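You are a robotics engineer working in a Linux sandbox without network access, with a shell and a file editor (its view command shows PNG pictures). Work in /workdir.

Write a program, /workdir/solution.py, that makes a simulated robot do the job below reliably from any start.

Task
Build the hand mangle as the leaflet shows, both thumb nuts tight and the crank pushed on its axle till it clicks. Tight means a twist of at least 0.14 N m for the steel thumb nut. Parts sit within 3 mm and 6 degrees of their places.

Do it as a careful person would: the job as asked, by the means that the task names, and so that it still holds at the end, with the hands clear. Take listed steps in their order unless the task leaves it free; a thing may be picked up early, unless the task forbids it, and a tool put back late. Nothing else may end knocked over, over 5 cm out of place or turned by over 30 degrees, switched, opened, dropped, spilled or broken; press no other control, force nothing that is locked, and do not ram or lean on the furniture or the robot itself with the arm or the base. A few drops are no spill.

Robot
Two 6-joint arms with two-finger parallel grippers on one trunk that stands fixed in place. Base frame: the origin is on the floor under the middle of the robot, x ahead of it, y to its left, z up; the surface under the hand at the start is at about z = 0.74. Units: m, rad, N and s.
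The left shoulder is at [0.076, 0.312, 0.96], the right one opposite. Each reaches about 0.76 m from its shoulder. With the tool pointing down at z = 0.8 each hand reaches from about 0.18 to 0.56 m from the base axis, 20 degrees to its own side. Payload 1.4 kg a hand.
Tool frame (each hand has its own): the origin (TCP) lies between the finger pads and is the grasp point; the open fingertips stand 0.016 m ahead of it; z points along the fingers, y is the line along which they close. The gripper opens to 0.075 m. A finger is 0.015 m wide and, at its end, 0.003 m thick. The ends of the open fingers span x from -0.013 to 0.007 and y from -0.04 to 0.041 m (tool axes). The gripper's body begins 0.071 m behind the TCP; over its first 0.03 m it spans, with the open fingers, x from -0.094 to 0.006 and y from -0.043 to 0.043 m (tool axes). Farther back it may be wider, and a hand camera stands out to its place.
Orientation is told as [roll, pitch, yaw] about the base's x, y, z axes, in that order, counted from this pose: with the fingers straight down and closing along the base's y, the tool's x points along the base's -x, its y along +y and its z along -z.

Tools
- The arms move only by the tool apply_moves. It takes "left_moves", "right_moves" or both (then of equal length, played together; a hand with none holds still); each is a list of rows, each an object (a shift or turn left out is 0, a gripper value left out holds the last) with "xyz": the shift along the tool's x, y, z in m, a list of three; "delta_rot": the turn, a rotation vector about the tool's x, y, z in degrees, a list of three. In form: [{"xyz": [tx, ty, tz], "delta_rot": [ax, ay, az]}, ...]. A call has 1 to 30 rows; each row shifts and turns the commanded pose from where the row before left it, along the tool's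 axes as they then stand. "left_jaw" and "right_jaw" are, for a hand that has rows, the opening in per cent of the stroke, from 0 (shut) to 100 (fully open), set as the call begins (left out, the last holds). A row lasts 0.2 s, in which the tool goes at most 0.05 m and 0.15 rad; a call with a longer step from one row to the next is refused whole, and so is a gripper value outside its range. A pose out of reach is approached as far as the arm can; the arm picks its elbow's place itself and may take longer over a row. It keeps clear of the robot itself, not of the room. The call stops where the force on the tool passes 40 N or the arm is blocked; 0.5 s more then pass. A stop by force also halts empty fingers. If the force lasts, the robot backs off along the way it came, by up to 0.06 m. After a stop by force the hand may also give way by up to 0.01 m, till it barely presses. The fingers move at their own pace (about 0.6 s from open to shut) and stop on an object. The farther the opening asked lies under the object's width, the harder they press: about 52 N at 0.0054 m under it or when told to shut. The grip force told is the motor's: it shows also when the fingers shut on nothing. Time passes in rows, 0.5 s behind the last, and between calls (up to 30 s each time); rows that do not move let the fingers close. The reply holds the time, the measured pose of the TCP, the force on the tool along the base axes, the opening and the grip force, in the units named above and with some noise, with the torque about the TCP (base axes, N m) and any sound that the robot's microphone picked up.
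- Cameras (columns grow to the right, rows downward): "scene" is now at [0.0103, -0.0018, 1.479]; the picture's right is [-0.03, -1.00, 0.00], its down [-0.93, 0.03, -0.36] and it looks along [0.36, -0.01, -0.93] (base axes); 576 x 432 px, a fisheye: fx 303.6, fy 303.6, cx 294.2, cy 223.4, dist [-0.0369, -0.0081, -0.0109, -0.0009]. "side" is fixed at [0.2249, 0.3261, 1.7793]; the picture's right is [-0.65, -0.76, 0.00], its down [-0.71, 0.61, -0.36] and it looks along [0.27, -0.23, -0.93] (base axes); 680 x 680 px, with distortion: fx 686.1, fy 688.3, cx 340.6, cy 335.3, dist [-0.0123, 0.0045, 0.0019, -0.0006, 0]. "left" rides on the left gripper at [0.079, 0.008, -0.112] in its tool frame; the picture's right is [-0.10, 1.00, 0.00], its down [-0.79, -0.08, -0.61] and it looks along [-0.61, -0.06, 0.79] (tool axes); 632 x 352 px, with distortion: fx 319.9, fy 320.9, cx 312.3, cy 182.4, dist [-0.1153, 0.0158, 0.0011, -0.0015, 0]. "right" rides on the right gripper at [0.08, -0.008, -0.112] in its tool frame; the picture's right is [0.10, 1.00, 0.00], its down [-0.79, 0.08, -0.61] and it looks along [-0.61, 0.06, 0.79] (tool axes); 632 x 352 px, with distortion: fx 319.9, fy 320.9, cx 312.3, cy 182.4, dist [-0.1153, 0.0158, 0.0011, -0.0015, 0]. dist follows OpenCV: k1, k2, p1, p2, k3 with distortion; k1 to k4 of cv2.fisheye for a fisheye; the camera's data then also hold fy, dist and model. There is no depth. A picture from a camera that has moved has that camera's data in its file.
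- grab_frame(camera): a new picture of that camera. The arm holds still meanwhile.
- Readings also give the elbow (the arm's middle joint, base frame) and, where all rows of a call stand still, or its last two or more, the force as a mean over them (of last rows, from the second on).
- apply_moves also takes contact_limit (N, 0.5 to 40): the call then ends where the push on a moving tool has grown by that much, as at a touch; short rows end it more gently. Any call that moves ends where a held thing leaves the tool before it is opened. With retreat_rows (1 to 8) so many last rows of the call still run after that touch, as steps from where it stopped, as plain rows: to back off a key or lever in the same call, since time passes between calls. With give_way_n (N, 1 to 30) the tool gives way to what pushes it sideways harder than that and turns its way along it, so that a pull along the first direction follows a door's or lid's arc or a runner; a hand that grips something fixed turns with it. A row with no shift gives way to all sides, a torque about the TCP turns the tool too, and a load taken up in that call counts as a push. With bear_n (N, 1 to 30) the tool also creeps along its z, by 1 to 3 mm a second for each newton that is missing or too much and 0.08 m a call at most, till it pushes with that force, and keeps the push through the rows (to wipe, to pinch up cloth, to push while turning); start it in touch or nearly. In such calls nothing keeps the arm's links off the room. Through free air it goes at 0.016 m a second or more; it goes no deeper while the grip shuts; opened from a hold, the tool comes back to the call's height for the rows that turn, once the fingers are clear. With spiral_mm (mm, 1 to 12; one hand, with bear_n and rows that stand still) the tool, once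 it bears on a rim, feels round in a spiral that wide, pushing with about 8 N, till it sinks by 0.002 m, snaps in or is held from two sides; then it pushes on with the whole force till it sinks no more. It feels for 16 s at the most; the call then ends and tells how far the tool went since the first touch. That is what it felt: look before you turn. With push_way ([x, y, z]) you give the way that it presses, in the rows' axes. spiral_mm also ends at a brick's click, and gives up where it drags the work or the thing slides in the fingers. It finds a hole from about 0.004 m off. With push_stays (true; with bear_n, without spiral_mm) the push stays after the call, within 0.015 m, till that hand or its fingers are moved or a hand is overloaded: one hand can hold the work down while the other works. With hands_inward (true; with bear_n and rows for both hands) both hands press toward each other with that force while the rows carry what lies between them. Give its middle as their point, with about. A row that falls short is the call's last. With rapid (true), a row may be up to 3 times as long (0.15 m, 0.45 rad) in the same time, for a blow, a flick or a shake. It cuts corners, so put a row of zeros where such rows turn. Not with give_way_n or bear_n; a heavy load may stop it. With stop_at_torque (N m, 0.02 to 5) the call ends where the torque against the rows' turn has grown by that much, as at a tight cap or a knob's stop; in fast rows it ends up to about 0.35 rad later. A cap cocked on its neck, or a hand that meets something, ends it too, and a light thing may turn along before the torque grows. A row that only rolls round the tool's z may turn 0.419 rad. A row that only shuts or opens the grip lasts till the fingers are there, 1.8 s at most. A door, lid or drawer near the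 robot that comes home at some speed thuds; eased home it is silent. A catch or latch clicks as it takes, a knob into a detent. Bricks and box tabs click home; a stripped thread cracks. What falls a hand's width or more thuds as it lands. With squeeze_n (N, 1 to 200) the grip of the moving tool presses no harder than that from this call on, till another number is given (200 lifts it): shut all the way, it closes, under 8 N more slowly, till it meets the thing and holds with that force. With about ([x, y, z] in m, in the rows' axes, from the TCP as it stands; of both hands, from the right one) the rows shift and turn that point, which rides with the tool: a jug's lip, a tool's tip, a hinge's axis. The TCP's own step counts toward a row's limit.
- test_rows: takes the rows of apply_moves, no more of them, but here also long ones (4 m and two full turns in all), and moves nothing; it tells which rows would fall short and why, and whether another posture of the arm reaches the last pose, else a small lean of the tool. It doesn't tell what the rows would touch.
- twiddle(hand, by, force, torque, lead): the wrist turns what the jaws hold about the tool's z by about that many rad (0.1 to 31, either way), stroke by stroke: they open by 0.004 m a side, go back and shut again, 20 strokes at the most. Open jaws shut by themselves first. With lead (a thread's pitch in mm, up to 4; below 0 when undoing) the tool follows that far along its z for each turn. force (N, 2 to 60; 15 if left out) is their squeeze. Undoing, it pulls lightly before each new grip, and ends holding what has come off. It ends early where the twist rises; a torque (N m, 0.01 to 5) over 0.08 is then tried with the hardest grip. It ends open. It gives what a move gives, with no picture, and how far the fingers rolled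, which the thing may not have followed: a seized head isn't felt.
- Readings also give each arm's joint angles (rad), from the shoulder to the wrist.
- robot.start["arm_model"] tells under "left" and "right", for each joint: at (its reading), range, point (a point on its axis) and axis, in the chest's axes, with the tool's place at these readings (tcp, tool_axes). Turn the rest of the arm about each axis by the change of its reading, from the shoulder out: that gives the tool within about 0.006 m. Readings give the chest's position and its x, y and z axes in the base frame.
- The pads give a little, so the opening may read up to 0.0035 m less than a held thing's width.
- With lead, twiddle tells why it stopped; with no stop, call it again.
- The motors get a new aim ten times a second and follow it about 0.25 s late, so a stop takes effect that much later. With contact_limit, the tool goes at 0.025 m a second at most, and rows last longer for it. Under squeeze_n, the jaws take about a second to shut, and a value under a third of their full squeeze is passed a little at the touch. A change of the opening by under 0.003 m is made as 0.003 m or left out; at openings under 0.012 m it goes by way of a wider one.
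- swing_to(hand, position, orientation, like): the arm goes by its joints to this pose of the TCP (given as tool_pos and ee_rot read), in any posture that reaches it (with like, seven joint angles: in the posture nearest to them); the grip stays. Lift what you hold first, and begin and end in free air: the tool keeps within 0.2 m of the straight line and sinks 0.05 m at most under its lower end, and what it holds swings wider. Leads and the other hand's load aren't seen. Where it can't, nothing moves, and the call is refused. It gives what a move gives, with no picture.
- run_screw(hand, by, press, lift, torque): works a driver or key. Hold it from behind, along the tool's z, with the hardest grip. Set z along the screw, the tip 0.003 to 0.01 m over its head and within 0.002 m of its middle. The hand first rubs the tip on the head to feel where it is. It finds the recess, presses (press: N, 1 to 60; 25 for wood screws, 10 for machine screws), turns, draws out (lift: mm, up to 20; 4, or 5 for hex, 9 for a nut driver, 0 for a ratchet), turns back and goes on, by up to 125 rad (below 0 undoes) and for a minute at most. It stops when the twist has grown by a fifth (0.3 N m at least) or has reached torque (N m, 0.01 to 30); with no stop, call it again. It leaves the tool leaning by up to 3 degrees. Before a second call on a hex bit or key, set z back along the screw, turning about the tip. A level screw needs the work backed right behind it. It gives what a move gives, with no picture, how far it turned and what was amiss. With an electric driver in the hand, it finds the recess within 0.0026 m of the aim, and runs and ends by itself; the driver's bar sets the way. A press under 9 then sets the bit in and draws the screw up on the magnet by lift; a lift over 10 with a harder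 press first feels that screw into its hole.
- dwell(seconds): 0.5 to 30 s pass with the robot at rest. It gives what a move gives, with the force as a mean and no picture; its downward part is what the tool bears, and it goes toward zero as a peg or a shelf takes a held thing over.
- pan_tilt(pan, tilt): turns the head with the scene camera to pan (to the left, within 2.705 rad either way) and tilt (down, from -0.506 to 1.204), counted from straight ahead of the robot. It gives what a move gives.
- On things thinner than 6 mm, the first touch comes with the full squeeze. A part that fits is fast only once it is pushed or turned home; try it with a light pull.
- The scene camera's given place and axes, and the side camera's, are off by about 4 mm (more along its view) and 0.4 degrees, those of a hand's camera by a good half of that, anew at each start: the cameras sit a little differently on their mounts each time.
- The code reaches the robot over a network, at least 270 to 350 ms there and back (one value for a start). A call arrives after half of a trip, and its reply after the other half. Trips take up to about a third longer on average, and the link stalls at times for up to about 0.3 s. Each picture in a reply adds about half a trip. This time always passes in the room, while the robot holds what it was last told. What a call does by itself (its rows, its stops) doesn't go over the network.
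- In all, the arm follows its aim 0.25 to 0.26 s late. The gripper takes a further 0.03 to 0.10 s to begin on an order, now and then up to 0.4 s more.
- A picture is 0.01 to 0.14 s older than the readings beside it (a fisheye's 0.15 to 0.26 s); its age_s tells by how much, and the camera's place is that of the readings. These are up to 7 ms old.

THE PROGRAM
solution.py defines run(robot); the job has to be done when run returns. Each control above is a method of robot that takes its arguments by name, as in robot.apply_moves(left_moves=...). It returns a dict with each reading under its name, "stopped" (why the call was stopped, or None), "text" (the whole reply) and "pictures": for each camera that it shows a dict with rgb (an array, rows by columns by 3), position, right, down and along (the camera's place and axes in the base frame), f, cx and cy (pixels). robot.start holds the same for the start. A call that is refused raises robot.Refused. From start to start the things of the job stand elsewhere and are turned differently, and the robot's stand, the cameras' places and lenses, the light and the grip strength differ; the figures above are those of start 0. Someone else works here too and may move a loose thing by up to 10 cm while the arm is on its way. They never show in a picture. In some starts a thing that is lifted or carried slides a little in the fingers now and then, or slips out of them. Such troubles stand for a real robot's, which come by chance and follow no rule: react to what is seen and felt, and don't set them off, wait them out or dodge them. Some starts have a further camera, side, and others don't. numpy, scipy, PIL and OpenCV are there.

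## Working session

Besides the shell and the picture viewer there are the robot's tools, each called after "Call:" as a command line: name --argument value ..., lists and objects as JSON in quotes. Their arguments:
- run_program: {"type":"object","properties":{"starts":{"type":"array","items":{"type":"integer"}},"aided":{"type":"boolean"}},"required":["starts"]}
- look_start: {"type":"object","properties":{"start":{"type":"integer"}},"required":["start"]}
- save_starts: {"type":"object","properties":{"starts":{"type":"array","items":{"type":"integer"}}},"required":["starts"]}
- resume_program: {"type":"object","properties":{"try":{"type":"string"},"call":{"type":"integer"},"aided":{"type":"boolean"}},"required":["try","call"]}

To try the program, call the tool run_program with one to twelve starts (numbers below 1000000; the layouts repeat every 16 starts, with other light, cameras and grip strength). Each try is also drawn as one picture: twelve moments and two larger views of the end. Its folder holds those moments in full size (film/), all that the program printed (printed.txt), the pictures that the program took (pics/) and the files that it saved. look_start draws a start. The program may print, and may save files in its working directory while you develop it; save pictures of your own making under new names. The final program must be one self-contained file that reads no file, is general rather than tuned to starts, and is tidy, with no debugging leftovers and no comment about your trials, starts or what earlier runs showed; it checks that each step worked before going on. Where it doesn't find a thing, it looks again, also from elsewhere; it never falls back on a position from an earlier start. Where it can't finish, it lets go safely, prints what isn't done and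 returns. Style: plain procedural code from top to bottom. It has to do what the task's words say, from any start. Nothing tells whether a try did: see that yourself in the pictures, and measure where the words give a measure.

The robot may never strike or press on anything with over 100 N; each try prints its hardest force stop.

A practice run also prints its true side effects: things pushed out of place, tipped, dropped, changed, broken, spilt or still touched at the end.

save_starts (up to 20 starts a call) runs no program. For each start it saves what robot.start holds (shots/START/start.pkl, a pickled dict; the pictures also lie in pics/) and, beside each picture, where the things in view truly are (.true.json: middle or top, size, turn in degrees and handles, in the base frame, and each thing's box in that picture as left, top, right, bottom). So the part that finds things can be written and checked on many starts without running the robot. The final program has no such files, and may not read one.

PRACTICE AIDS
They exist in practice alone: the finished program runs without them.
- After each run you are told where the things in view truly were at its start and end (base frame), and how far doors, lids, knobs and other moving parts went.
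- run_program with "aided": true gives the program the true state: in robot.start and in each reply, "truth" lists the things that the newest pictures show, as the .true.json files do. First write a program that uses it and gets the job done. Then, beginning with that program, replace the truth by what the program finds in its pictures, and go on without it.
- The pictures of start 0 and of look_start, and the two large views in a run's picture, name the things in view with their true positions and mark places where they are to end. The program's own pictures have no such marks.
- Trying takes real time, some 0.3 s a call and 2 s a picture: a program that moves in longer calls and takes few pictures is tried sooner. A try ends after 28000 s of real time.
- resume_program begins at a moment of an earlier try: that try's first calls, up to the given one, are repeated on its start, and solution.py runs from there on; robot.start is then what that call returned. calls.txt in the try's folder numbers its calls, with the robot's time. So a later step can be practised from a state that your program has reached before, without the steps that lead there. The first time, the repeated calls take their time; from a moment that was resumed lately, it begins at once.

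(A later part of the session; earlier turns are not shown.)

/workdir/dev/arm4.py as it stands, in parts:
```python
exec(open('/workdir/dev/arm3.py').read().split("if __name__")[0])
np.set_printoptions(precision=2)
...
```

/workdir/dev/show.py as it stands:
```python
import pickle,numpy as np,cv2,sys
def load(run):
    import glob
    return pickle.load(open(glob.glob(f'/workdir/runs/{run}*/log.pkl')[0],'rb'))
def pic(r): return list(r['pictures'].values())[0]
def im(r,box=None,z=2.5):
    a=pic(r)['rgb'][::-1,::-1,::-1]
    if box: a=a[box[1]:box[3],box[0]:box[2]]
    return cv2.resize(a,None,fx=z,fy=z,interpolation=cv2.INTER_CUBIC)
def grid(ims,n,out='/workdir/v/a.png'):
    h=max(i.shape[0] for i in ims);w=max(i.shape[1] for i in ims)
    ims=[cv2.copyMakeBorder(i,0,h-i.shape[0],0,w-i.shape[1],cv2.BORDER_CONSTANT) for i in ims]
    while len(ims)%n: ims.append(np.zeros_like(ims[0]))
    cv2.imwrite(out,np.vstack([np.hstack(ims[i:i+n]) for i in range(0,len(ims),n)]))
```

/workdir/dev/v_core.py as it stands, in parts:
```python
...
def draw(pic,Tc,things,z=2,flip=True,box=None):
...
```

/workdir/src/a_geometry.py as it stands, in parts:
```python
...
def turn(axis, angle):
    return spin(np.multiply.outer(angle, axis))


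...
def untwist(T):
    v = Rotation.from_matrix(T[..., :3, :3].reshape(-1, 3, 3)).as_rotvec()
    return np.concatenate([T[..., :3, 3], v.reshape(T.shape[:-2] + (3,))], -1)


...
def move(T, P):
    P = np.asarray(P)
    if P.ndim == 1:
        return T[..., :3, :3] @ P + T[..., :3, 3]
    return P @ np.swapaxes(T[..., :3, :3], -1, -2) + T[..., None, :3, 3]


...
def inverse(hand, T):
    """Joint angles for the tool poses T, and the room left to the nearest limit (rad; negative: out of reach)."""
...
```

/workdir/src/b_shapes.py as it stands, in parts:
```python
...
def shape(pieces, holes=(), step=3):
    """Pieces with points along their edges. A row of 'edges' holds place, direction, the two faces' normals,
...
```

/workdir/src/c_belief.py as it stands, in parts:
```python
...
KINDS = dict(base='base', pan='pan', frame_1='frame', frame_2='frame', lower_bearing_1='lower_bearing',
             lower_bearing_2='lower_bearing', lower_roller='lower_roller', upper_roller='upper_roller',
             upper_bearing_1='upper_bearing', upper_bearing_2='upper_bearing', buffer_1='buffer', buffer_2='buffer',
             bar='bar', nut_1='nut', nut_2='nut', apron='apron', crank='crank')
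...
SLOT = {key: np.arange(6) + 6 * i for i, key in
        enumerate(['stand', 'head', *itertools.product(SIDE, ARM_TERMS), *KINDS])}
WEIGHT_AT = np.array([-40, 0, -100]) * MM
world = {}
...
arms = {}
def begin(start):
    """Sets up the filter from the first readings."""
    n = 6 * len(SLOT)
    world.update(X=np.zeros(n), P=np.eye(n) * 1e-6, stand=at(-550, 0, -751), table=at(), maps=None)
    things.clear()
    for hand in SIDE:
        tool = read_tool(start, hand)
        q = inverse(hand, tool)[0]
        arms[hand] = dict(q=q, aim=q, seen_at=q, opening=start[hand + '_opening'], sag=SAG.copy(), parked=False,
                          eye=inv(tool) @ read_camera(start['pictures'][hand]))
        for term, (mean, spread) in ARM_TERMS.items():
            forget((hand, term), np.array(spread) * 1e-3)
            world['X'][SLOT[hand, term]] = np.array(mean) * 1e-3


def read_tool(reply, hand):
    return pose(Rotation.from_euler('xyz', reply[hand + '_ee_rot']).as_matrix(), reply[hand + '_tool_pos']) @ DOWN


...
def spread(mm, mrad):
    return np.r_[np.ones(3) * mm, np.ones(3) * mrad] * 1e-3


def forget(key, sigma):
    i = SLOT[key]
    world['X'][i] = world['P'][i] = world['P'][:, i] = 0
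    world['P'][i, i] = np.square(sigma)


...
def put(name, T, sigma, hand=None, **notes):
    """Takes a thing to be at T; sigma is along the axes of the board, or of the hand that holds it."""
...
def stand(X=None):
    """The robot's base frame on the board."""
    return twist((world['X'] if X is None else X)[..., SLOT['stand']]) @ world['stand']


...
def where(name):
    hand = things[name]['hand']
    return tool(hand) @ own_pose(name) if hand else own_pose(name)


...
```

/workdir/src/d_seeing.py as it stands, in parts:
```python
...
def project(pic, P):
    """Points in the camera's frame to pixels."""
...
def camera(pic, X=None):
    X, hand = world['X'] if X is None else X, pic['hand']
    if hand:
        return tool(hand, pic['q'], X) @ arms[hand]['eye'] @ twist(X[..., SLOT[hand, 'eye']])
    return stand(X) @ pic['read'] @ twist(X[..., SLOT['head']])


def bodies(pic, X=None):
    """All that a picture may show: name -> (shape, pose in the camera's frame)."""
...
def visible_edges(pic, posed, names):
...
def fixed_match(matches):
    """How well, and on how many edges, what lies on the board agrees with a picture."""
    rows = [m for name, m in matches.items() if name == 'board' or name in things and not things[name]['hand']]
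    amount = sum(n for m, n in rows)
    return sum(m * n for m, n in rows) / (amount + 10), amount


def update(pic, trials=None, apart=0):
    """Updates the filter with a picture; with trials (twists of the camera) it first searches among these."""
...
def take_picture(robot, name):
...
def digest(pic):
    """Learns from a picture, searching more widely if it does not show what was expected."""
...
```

View /workdir/v/a.png

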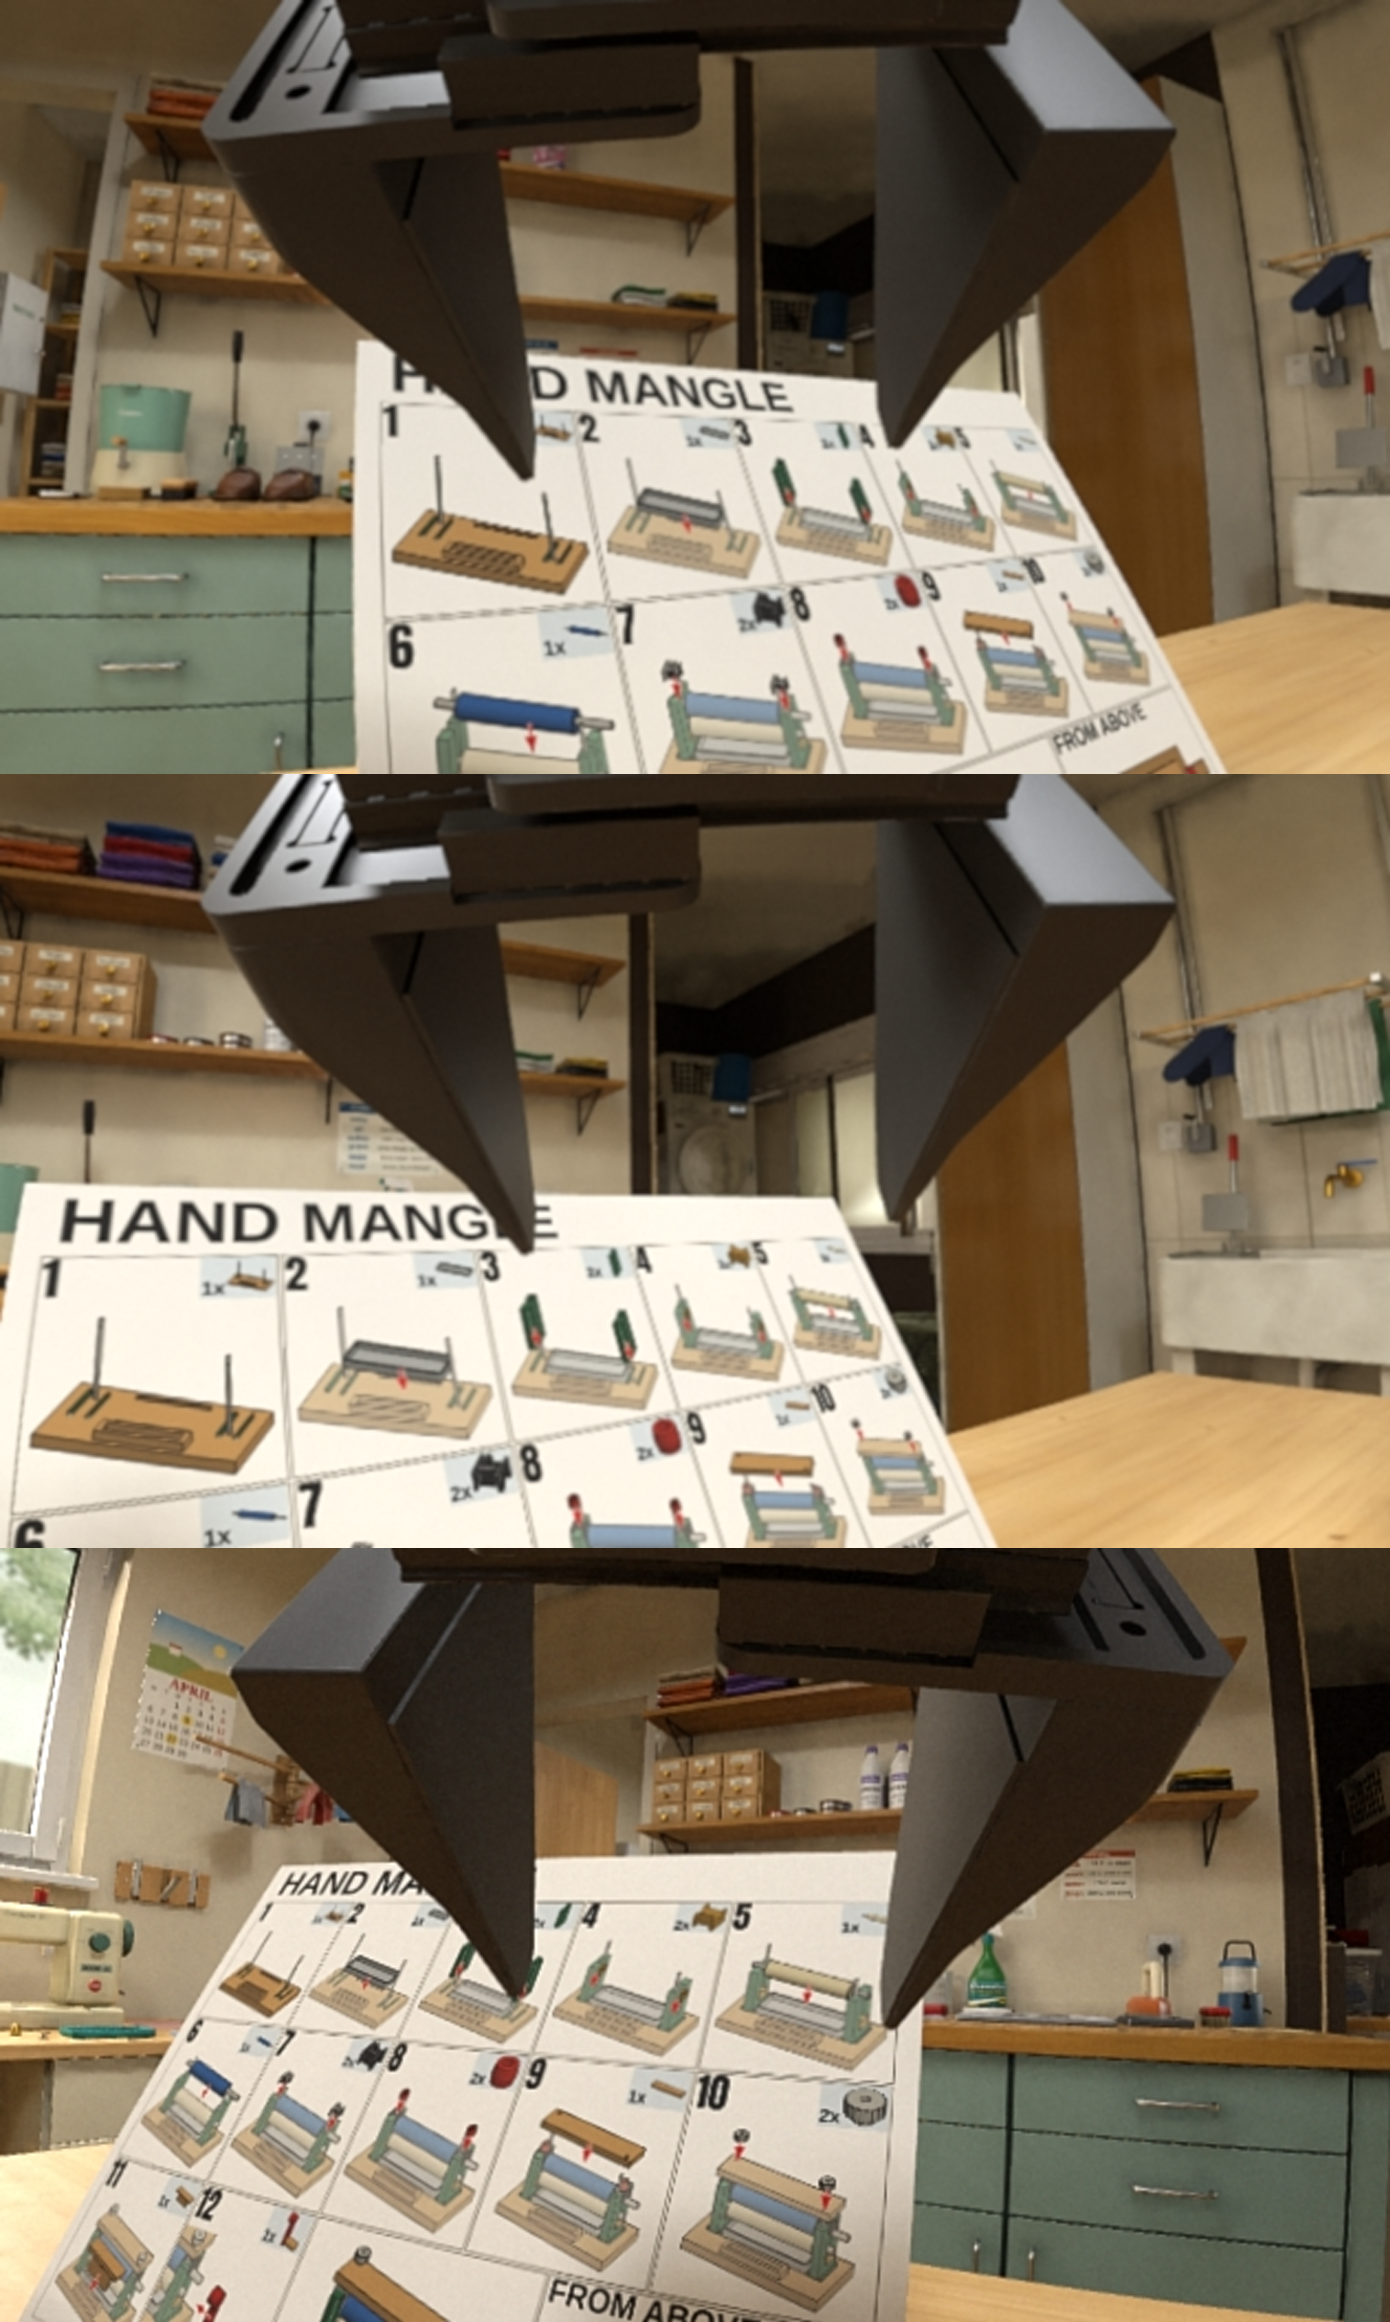

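View /workdir/v/b.png

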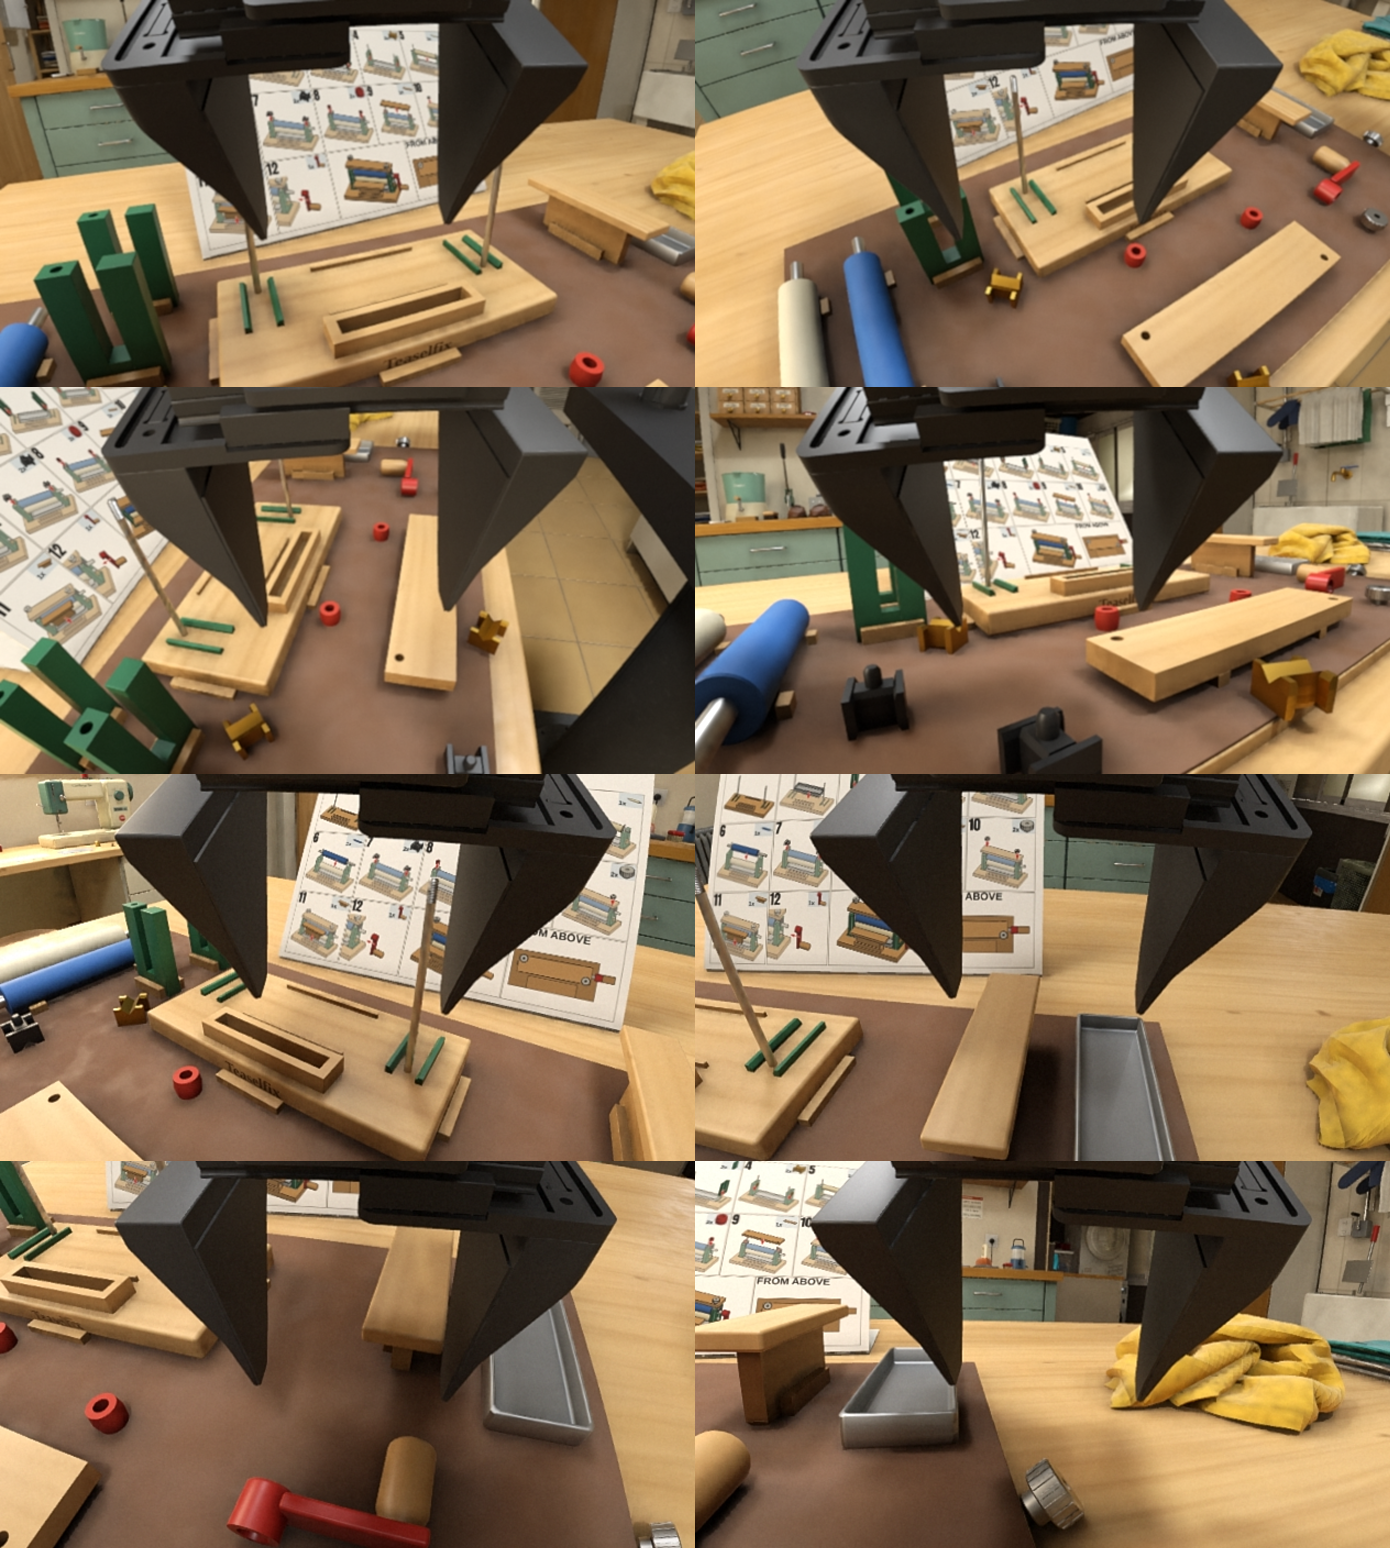

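```bash
cd /workdir; cat > mk <<'EOF'
#!/bin/bash
# ./mk [dev files...]: solution.py = src/*.py (+ dev files); dev/sol.py = src only, for offline tests
cd /workdir
cat src/*.py > dev/sol.py
cat src/*.py "$@" > solution.py
python3 -m py_compile solution.py && wc -l solution.py
EOF
chmod +x mk
cat > dev/draw.py <<'EOF'
import cv2, numpy as np
import sol
def overlay(pic, z=2, names=None, extra=None, box=None):
    a=cv2.resize(pic['rgb'][...,::-1],None,fx=z,fy=z,interpolation=cv2.INTER_CUBIC)
    posed=sol.bodies(pic)
    if extra: posed.update(extra)
    seen=sol.visible_edges(pic,posed,names or [n for n in posed if n!='palm'])
    for n,i in seen.items():
        uv=sol.project(pic,sol.move(posed[n][1],posed[n][0]['edges'][i,:3]))
        col=(0,255,255) if extra and n in extra else (255,255,0)
        for u,v in ((uv+.5)*z-.5).round().astype(int): a[v:v+1+(z>2),u:u+1+(z>2)]=col
    if box is not None: a=a[max(0,int(box[1]*z)):int(box[3]*z),max(0,int(box[0]*z)):int(box[2]*z)]
    return np.ascontiguousarray(a[::-1,::-1] if pic['hand'] else a)
def sheet(ims,n,out='/workdir/v/a.png'):
    h=max(i.shape[0] for i in ims);w=max(i.shape[1] for i in ims)
    ims=[cv2.copyMakeBorder(i,0,h-i.shape[0],0,w-i.shape[1],cv2.BORDER_CONSTANT) for i in ims]
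    while len(ims)%n: ims.append(np.zeros_like(ims[0]))
    cv2.imwrite(out,np.vstack([np.hstack(ims[i:i+n]) for i in range(0,len(ims),n)]))
def label(a,t):
    cv2.putText(a,t,(3,13),cv2.FONT_HERSHEY_SIMPLEX,.45,(0,0,0),3);cv2.putText(a,t,(3,13),cv2.FONT_HERSHEY_SIMPLEX,.45,(255,255,255),1);return a
EOF
python3 - <<'EOF'
import re
s=open('/workdir/src/c_belief.py').read()
s=s.replace("WEIGHT_AT =","SAG = np.array([2, 2, -4, 12, 1, 8]) * 1e-3\nDRAG = np.array([7, 20, 13, 10, 10, 10]) * 1e-3\nWEIGHT_AT =")
open('/workdir/src/c_belief.py','w').write(s)
EOF
./mk
cat > dev/t_ekf.py <<'EOF'
import sys,time;sys.path.insert(0,'/workdir/dev')
from sol import *
import show,draw,pickle
np.set_printoptions(precision=1,suppress=True,linewidth=160)
L=show.load('004');start=L[0][1]
class Fake:
    def grab_frame(s,camera): return s.r
fake=Fake()
begin(start)
world['stand']=at(-590,-75,-751)
forget('stand',np.array([8,8,3,0,0,15])*1e-3+1e-5)
put('base',at(),spread(1,5)*[1,1,.1,.1,.1,1])
put('frame_1',at(-20,195)@turn(EZ,np.pi/2),spread(1,20)*[1,1,.1,.1,.1,1])
put('frame_2',at(55,195)@turn(EZ,np.pi/2),spread(1,20)*[1,1,.1,.1,.1,1])
put('bar',at(-190,-10,8),spread(2,20)*[1,1,.1,.1,.1,1])
put('lower_roller',at(-65,341,17)@turn(EZ,-np.pi/2),spread(1,10))
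put('upper_roller',at(-65,277,17)@turn(EZ,-np.pi/2),spread(1,10))
put('apron',at(0,-255)@turn(EZ,np.pi/2),spread(2,20)*[1,1,.1,.1,.1,1])
put('pan',at(0,-335)@turn(EZ,np.pi/2),spread(2,20)*[1,1,.1,.1,.1,1])
put('crank',at(-167,-210,12)@turn(EZ,np.pi/2)@turn(EY,np.pi/2),spread(2,20))
ims=[]
for name,r in L[1:]:
    if 'jaw' in name or 'hand' in name: continue
    h=list(r['pictures'])[0]
    arms[h].update(q=inverse(h,read_tool(r,h))[0],aim=r['cmd'][h],opening=r[h+'_opening'])
    fake.r=r;t=time.time()
    pic=take_picture(fake,h);C0=camera(pic)
    digest(pic)
    d=untwist(inv(C0)@camera(pic))*1e3
    print(f'{name:8s} {time.time()-t:.2f}s',d,'%.2f %d'%fixed_match(pic['matches']),' '.join(f'{k[:3]}{k[-1]}:{m:.2f}' for k,(m,n) in pic['matches'].items()))
    if name in sys.argv: ims.append(draw.overlay(pic))
for k in SLOT:
    if k not in KINDS: print(k,world['X'][SLOT[k]]*1e3,np.sqrt(np.diag(world['P'])[SLOT[k]])*1e3)
for n in things: print(n,untwist(where(n))*1e3)
print(untwist(inv(stand()))*1e3)
if ims: draw.sheet(ims,1)
EOF
OMP_NUM_THREADS=1 python3 dev/t_ekf.py l_b7 r_ap1
```

```text
759 solution.py
l_b1     0.75s [ -6.4  -0.8  -4.6 -48.3  41.7  12.9] 0.47 1135 boad:0.51 fin1:0.22 fin1:0.28 base:0.33 fra1:0.60 fra2:0.67 uppr:0.70 aprn:0.19 pann:0.23
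l_b2     0.13s [-0.2 -0.7 -0.9 -2.8 -0.3  2.7] 0.35 860 boad:0.50 fin1:0.14 fin1:0.23 base:0.26 fra2:0.87 barr:0.48 aprn:0.22 pann:0.27 crak:0.17
l_b3     0.13s [ 0.6 -1.   0.1 -1.6  0.1 -0.3] 0.48 1037 boad:0.60 fin1:0.12 fin1:0.23 base:0.24 fra1:0.69 fra2:0.69 lowr:0.53 uppr:0.80 aprn:0.14
l_b4     0.15s [ 2.1  0.1 -2.4 -3.1 -5.3 -2.1] 0.47 1188 boad:0.56 fin1:0.11 fin1:0.28 base:0.35 fra1:0.71 fra2:0.59 uppr:0.71 aprn:0.18 pann:0.26 crak:0.32
l_b5     0.13s [ 0.8 -0.2 -0.1 -5.3 -7.6 -3.5] 0.52 784 boad:0.64 fin1:0.14 fin1:0.28 base:0.42 fra2:0.82 barr:0.00 aprn:0.43 pann:0.46 crak:0.12
l_b6     0.65s [  0.8   0.1  -9.4  -8.  -15.1  -0.1] 0.61 775 boad:0.53 fin1:0.11 fin1:0.32 base:0.67 fra2:0.62 aprn:0.72 pann:0.52 crak:0.36
l_b7     0.82s [-0.5  4.2  3.6 -7.9  3.9 -6.8] 0.66 1087 boad:0.79 fin1:0.11 fin1:0.32 base:0.53 fra1:0.79 fra2:0.87 barr:0.71 lowr:0.41 uppr:0.66 aprn:0.74 pann:0.66 crak:0.61
l_b8     0.10s [-0.6  0.2 -1.4 -2.9  9.9  5.2] 0.65 1097 boad:0.79 fin1:0.09 fin1:0.23 base:0.49 fra1:0.57 fra2:0.86 barr:0.80 aprn:0.46 pann:0.80 crak:0.58
l_stud   0.05s [-0.1 -0.3 -0.1  0.3  0.3 -0.2] 0.24 29 fin1:0.23 fin1:0.24 base:0.42 aprn:0.00
l_stud2  0.04s [ 0.3 -0.  -0.1  0.1  0.2  0.3] 0.38 27 fin1:0.11 fin1:0.28 base:0.51
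l_ub1    0.15s [ 0.2 -0.2 -3.1 -2.7 -4.3 -5.2] 0.48 1071 boad:0.59 fin1:0.15 fin1:0.32 base:0.52 fra1:0.68 fra2:0.84 barr:0.30 lowr:0.46 uppr:0.60 aprn:0.21 pann:0.57 crak:0.31
l_ub2    0.09s [-1.2 -1.   0.3 -4.4 -0.6 -0.9] 0.72 579 boad:0.69 fin1:0.12 fin1:0.23 base:0.68 barr:0.85 aprn:0.68 pann:0.74 crak:0.74
l_ub3    0.10s [ 0.2 -0.6 -1.5 -3.9 -1.8 -2.2] 0.61 989 boad:0.72 fin1:0.11 fin1:0.35 base:0.54 fra1:0.78 fra2:0.57 barr:0.83 lowr:0.31 uppr:0.61
l_ub4    0.12s [ 0.2 -0.5 -0.5 -3.8 -3.4 -2.3] 0.76 982 boad:0.72 fin1:0.08 fin1:0.41 base:0.67 fra1:0.88 fra2:0.88 barr:0.82 uppr:0.95 aprn:0.70 pann:0.68 crak:0.68
l_lb1    0.11s [ 1.2 -1.  -2.8 -2.3 -3.6 -2.8] 0.71 1096 boad:0.67 fin1:0.10 fin1:0.37 base:0.67 fra1:0.63 fra2:0.73 barr:0.87 aprn:0.80 pann:0.76 crak:0.70
l_lb2    0.08s [-0.5 -0.1  0.5 -1.2  0.4  0.2] 0.73 663 boad:0.65 fin1:0.13 fin1:0.30 base:0.75 barr:0.85 aprn:0.74 pann:0.70 crak:0.68
l_lb3    0.07s [ 0.7 -0.1  0.2  1.3 -0.9  1.4] 0.69 333 boad:0.73 fin1:0.09 fin1:0.33 base:0.37 barr:0.71 aprn:0.80 pann:0.68 crak:0.64
l_bu1    0.09s [-0.3 -0.1 -0.8 -3.5 -2.6  0.3] 0.63 716 boad:0.79 fin1:0.16 fin1:0.29 base:0.60 barr:0.36 aprn:0.81 pann:0.71 crak:0.58
l_ro1    0.11s [ 0.4 -0.6  0.4 -2.1 -0.3  0.2] 0.67 940 boad:0.68 fin1:0.13 fin1:0.28 base:0.63 fra1:0.73 fra2:0.93 barr:0.82 lowr:0.69 uppr:0.60 aprn:0.77
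l_ro2    0.09s [-0.6 -0.2 -0.9 -0.1 -0.6 -5.3] 0.45 818 boad:0.53 fin1:0.17 fin1:0.25 base:0.30 fra1:0.40 fra2:0.71 lowr:0.32 uppr:0.54
l_ro3    0.11s [1.5 0.8 0.8 0.2 2.6 2.9] 0.62 1072 boad:0.64 fin1:0.14 fin1:0.22 base:0.49 fra1:0.53 fra2:0.73 barr:0.93 lowr:0.69 uppr:0.64
l_home   0.09s [ 0.2  0.3 -0.1 -1.  -1.4  2.3] 0.62 618 boad:0.61 fin1:0.05 fin1:0.28 base:0.53 fra1:0.83 fra2:0.88 lowr:0.48 uppr:0.46
r_b1     0.70s [ -6.4   3.8   6.2  19.8  37.4 -65.2] 0.44 967 boad:0.47 fin1:0.52 fin1:0.57 base:0.42 fra1:0.63 fra2:0.35 barr:0.24 lowr:0.10 uppr:0.55 aprn:0.25
r_b2     0.11s [-2.1 -0.2  0.7  1.1  6.9 -2.1] 0.62 1037 boad:0.79 fin1:0.53 fin1:0.48 base:0.64 fra1:0.47 fra2:0.75 barr:0.45 lowr:0.51 uppr:0.58
r_b3     0.11s [-1.5 -0.3  2.5  5.5  3.9 -6.4] 0.70 1185 boad:0.87 fin1:0.50 fin1:0.68 base:0.69 fra1:0.34 fra2:0.88 aprn:0.77 pann:0.62 crak:0.38
r_b4     0.11s [-0.9 -0.7  0.3 -3.1  1.3  1.2] 0.68 1081 boad:0.85 fin1:0.53 fin1:0.65 base:0.67 fra1:0.45 fra2:0.80 barr:0.96 lowr:0.27 uppr:0.83 aprn:0.75
r_b5     0.09s [ 0.9  0.5  1.4  1.6  3.2 -2.7] 0.64 471 boad:0.95 fin1:0.61 fin1:0.61 base:0.68 fra2:0.00 barr:0.32 aprn:0.79
r_b6     0.10s [-1.2 -0.5  0.2  3.2  4.2 -5.4] 0.65 879 boad:0.80 fin1:0.58 fin1:0.66 base:0.65 fra1:0.62 fra2:0.65 barr:0.78 lowr:0.47 uppr:0.60
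r_b7     0.12s [0.3 0.4 0.8 1.5 4.3 0.1] 0.65 1170 boad:0.89 fin1:0.61 fin1:0.64 base:0.66 fra1:0.49 barr:0.45 lowr:0.47 uppr:0.89 aprn:0.87 pann:0.63 crak:0.62
r_b8     0.09s [ 0.  -0.2  0.3 -2.8 -0.7 -1.5] 0.72 550 boad:0.89 fin1:0.61 fin1:0.64 base:0.66 fra1:0.32 barr:0.72 aprn:0.66 crak:0.77
r_ap1    0.07s [ 0.7  0.4 -0.2 -0.4  3.7  1. ] 0.65 417 boad:0.90 fin1:0.57 fin1:0.65 base:0.64 aprn:0.52 pann:0.54
r_ap2    0.06s [ 0.   0.4 -0.1 -0.1 -0.4  0.2] 0.45 319 boad:0.38 fin1:0.54 fin1:0.64 aprn:0.28 pann:0.60
r_ap3    0.11s [-0.1  1.1  0.1 -3.4  0.8  0.6] 0.58 833 boad:0.67 fin1:0.56 fin1:0.64 base:0.62 barr:0.66 lowr:0.64 uppr:0.58 aprn:0.63 pann:0.52 crak:0.42
r_cr1    0.09s [-0.  -0.8  0.7  0.3  4.7 -1.2] 0.66 779 boad:0.81 fin1:0.56 fin1:0.62 base:0.66 fra2:0.96 barr:0.54 aprn:0.85 pann:0.55 crak:0.64
r_cr2    0.07s [-0.7  0.2  0.8  1.8 -0.3 -0.8] 0.64 457 boad:0.73 fin1:0.51 fin1:0.67 aprn:0.73 pann:0.60 crak:0.62
r_cr3    0.13s [ 0.1  0.7  0.6 -0.8  1.2  0.4] 0.66 764 boad:0.82 fin1:0.62 fin1:0.65 base:0.54 fra1:0.72 fra2:0.95 barr:0.73 lowr:0.81 uppr:0.60 aprn:0.36 crak:0.57
r_cr4    0.11s [-0.6  0.4  0.7 -0.2 -0.9  0.6] 0.67 783 boad:0.82 fin1:0.69 fin1:0.57 base:0.76 fra2:0.67 barr:0.32 aprn:0.73 pann:0.47 crak:0.70
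r_nu1    0.14s [-0.7 -0.4  0.9 -0.9 -2.2  0.4] 0.70 1085 boad:0.72 fin1:0.60 fin1:0.67 base:0.49 fra1:0.85 fra2:0.83 barr:0.84 lowr:0.50 uppr:0.74 aprn:0.86 pann:0.63 crak:0.77
r_nu2    0.07s [-0.8  0.2 -0.6  1.5  0.7 -1.4] 0.68 337 boad:0.78 fin1:0.67 fin1:0.62 aprn:0.76 pann:0.62 crak:0.68
r_nu3    0.06s [-0.3  0.7  0.5 -0.9  0.3 -0.9] 0.51 113 boad:0.88 fin1:0.61 fin1:0.67 pann:0.41
r_bar    0.13s [-0.9  0.  -0.1  1.1  1.1 -0.4] 0.69 997 boad:0.67 fin1:0.62 fin1:0.68 base:0.69 fra1:0.58 fra2:0.83 barr:0.67 lowr:0.61 uppr:0.73 aprn:0.67 crak:0.98
r_home   0.07s [ 0.9  0.4  0.7 -0.9  1.   3.7] 0.73 394 boad:0.75 fin1:0.69 fin1:0.65 base:0.67 aprn:0.87 pann:0.54 crak:0.84
stand [-6.6  3.9  0.9  0.  -0.  -1.1] [5.  4.5 2.3 0.  0.  7.3]
head [0. 0. 0. 0. 0. 0.] [1. 1. 1. 1. 1. 1.]
('left', 'zero') [ -0.6  -0.6   9.9 -54.1  21.2   6.1] [7.4 5.8 4.3 3.1 1.5 2.8]
('left', 'flex') [  -0.   -25.6  -15.7  -43.9 -118.     1.5] [ 1.   7.7 11.9 15.8 37.8 40. ]
('left', 'play') [-2.7 -0.9 -0.6  0.3 -2.1 -0.2] [0.5 0.5 0.6 1.5 0.7 0.6]
('left', 'mount') [ -9.6  -1.7   2.1   1.8 -18.   -0. ] [5.3 3.3 2.4 1.3 2.1 2. ]
('left', 'eye') [-0.  -0.5  0.1 -2.3  2.9 -0.3] [0.3 0.2 0.2 1.2 2.1 2. ]
('left', 'drift') [-0.2  0.1 -0.2 -0.1 -0.9  2.1] [0.5 0.5 0.5 1.8 1.8 1.4]
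('right', 'zero') [  3.5  11.   -0.8  25.7   4.4 -72.8] [7.4 6.4 4.8 3.2 1.5 2.2]
('right', 'flex') [ -0.  -11.1  -2.6 -47.  -88.5   0.5] [ 1.   8.1 12.5 15.6 36.3 40. ]
('right', 'play') [-2.1 -1.7  0.7 -0.1 -1.7 -0.6] [0.4 0.4 1.  1.4 0.6 0.6]
('right', 'mount') [  7.5   2.8   0.3   1.1 -11.6   0.1] [5.5 3.3 2.4 1.4 2.2 2. ]
('right', 'eye') [-0.1 -1.6  1.  -0.   0.4  0.7] [0.3 0.2 0.2 1.1 1.6 1.5]
('right', 'drift') [-0.6  0.5  0.1 -1.2 -0.1  1.9] [0.6 0.6 0.6 1.9 1.8 1.4]
base [-0.6  0.   0.  -0.1  0.1 -2. ]
frame_1 [ -19.1  194.7    0.    -0.4   -0.2 1570.8]
frame_2 [  55.4  195.2   -0.     0.8   -0.8 1573.6]
bar [-189.6  -10.2    8.1    0.7    0.3    3.7]
lower_roller [  -64.8   340.8    16.3     4.3    -0.5 -1567. ]
upper_roller [  -65.1   277.1    17.1    -2.6    -1.6 -1570.5]
apron [  -0.2 -255.    -0.1   -2.     1.4 1566.9]
pan [  -0.6 -335.1   -0.1    1.    -0.  1576.9]
crank [ -167.   -209.8    11.9 -1206.6  1208.2  1214.5]
[596.6  71.1 750.1  -0.    0.    1.1]
```

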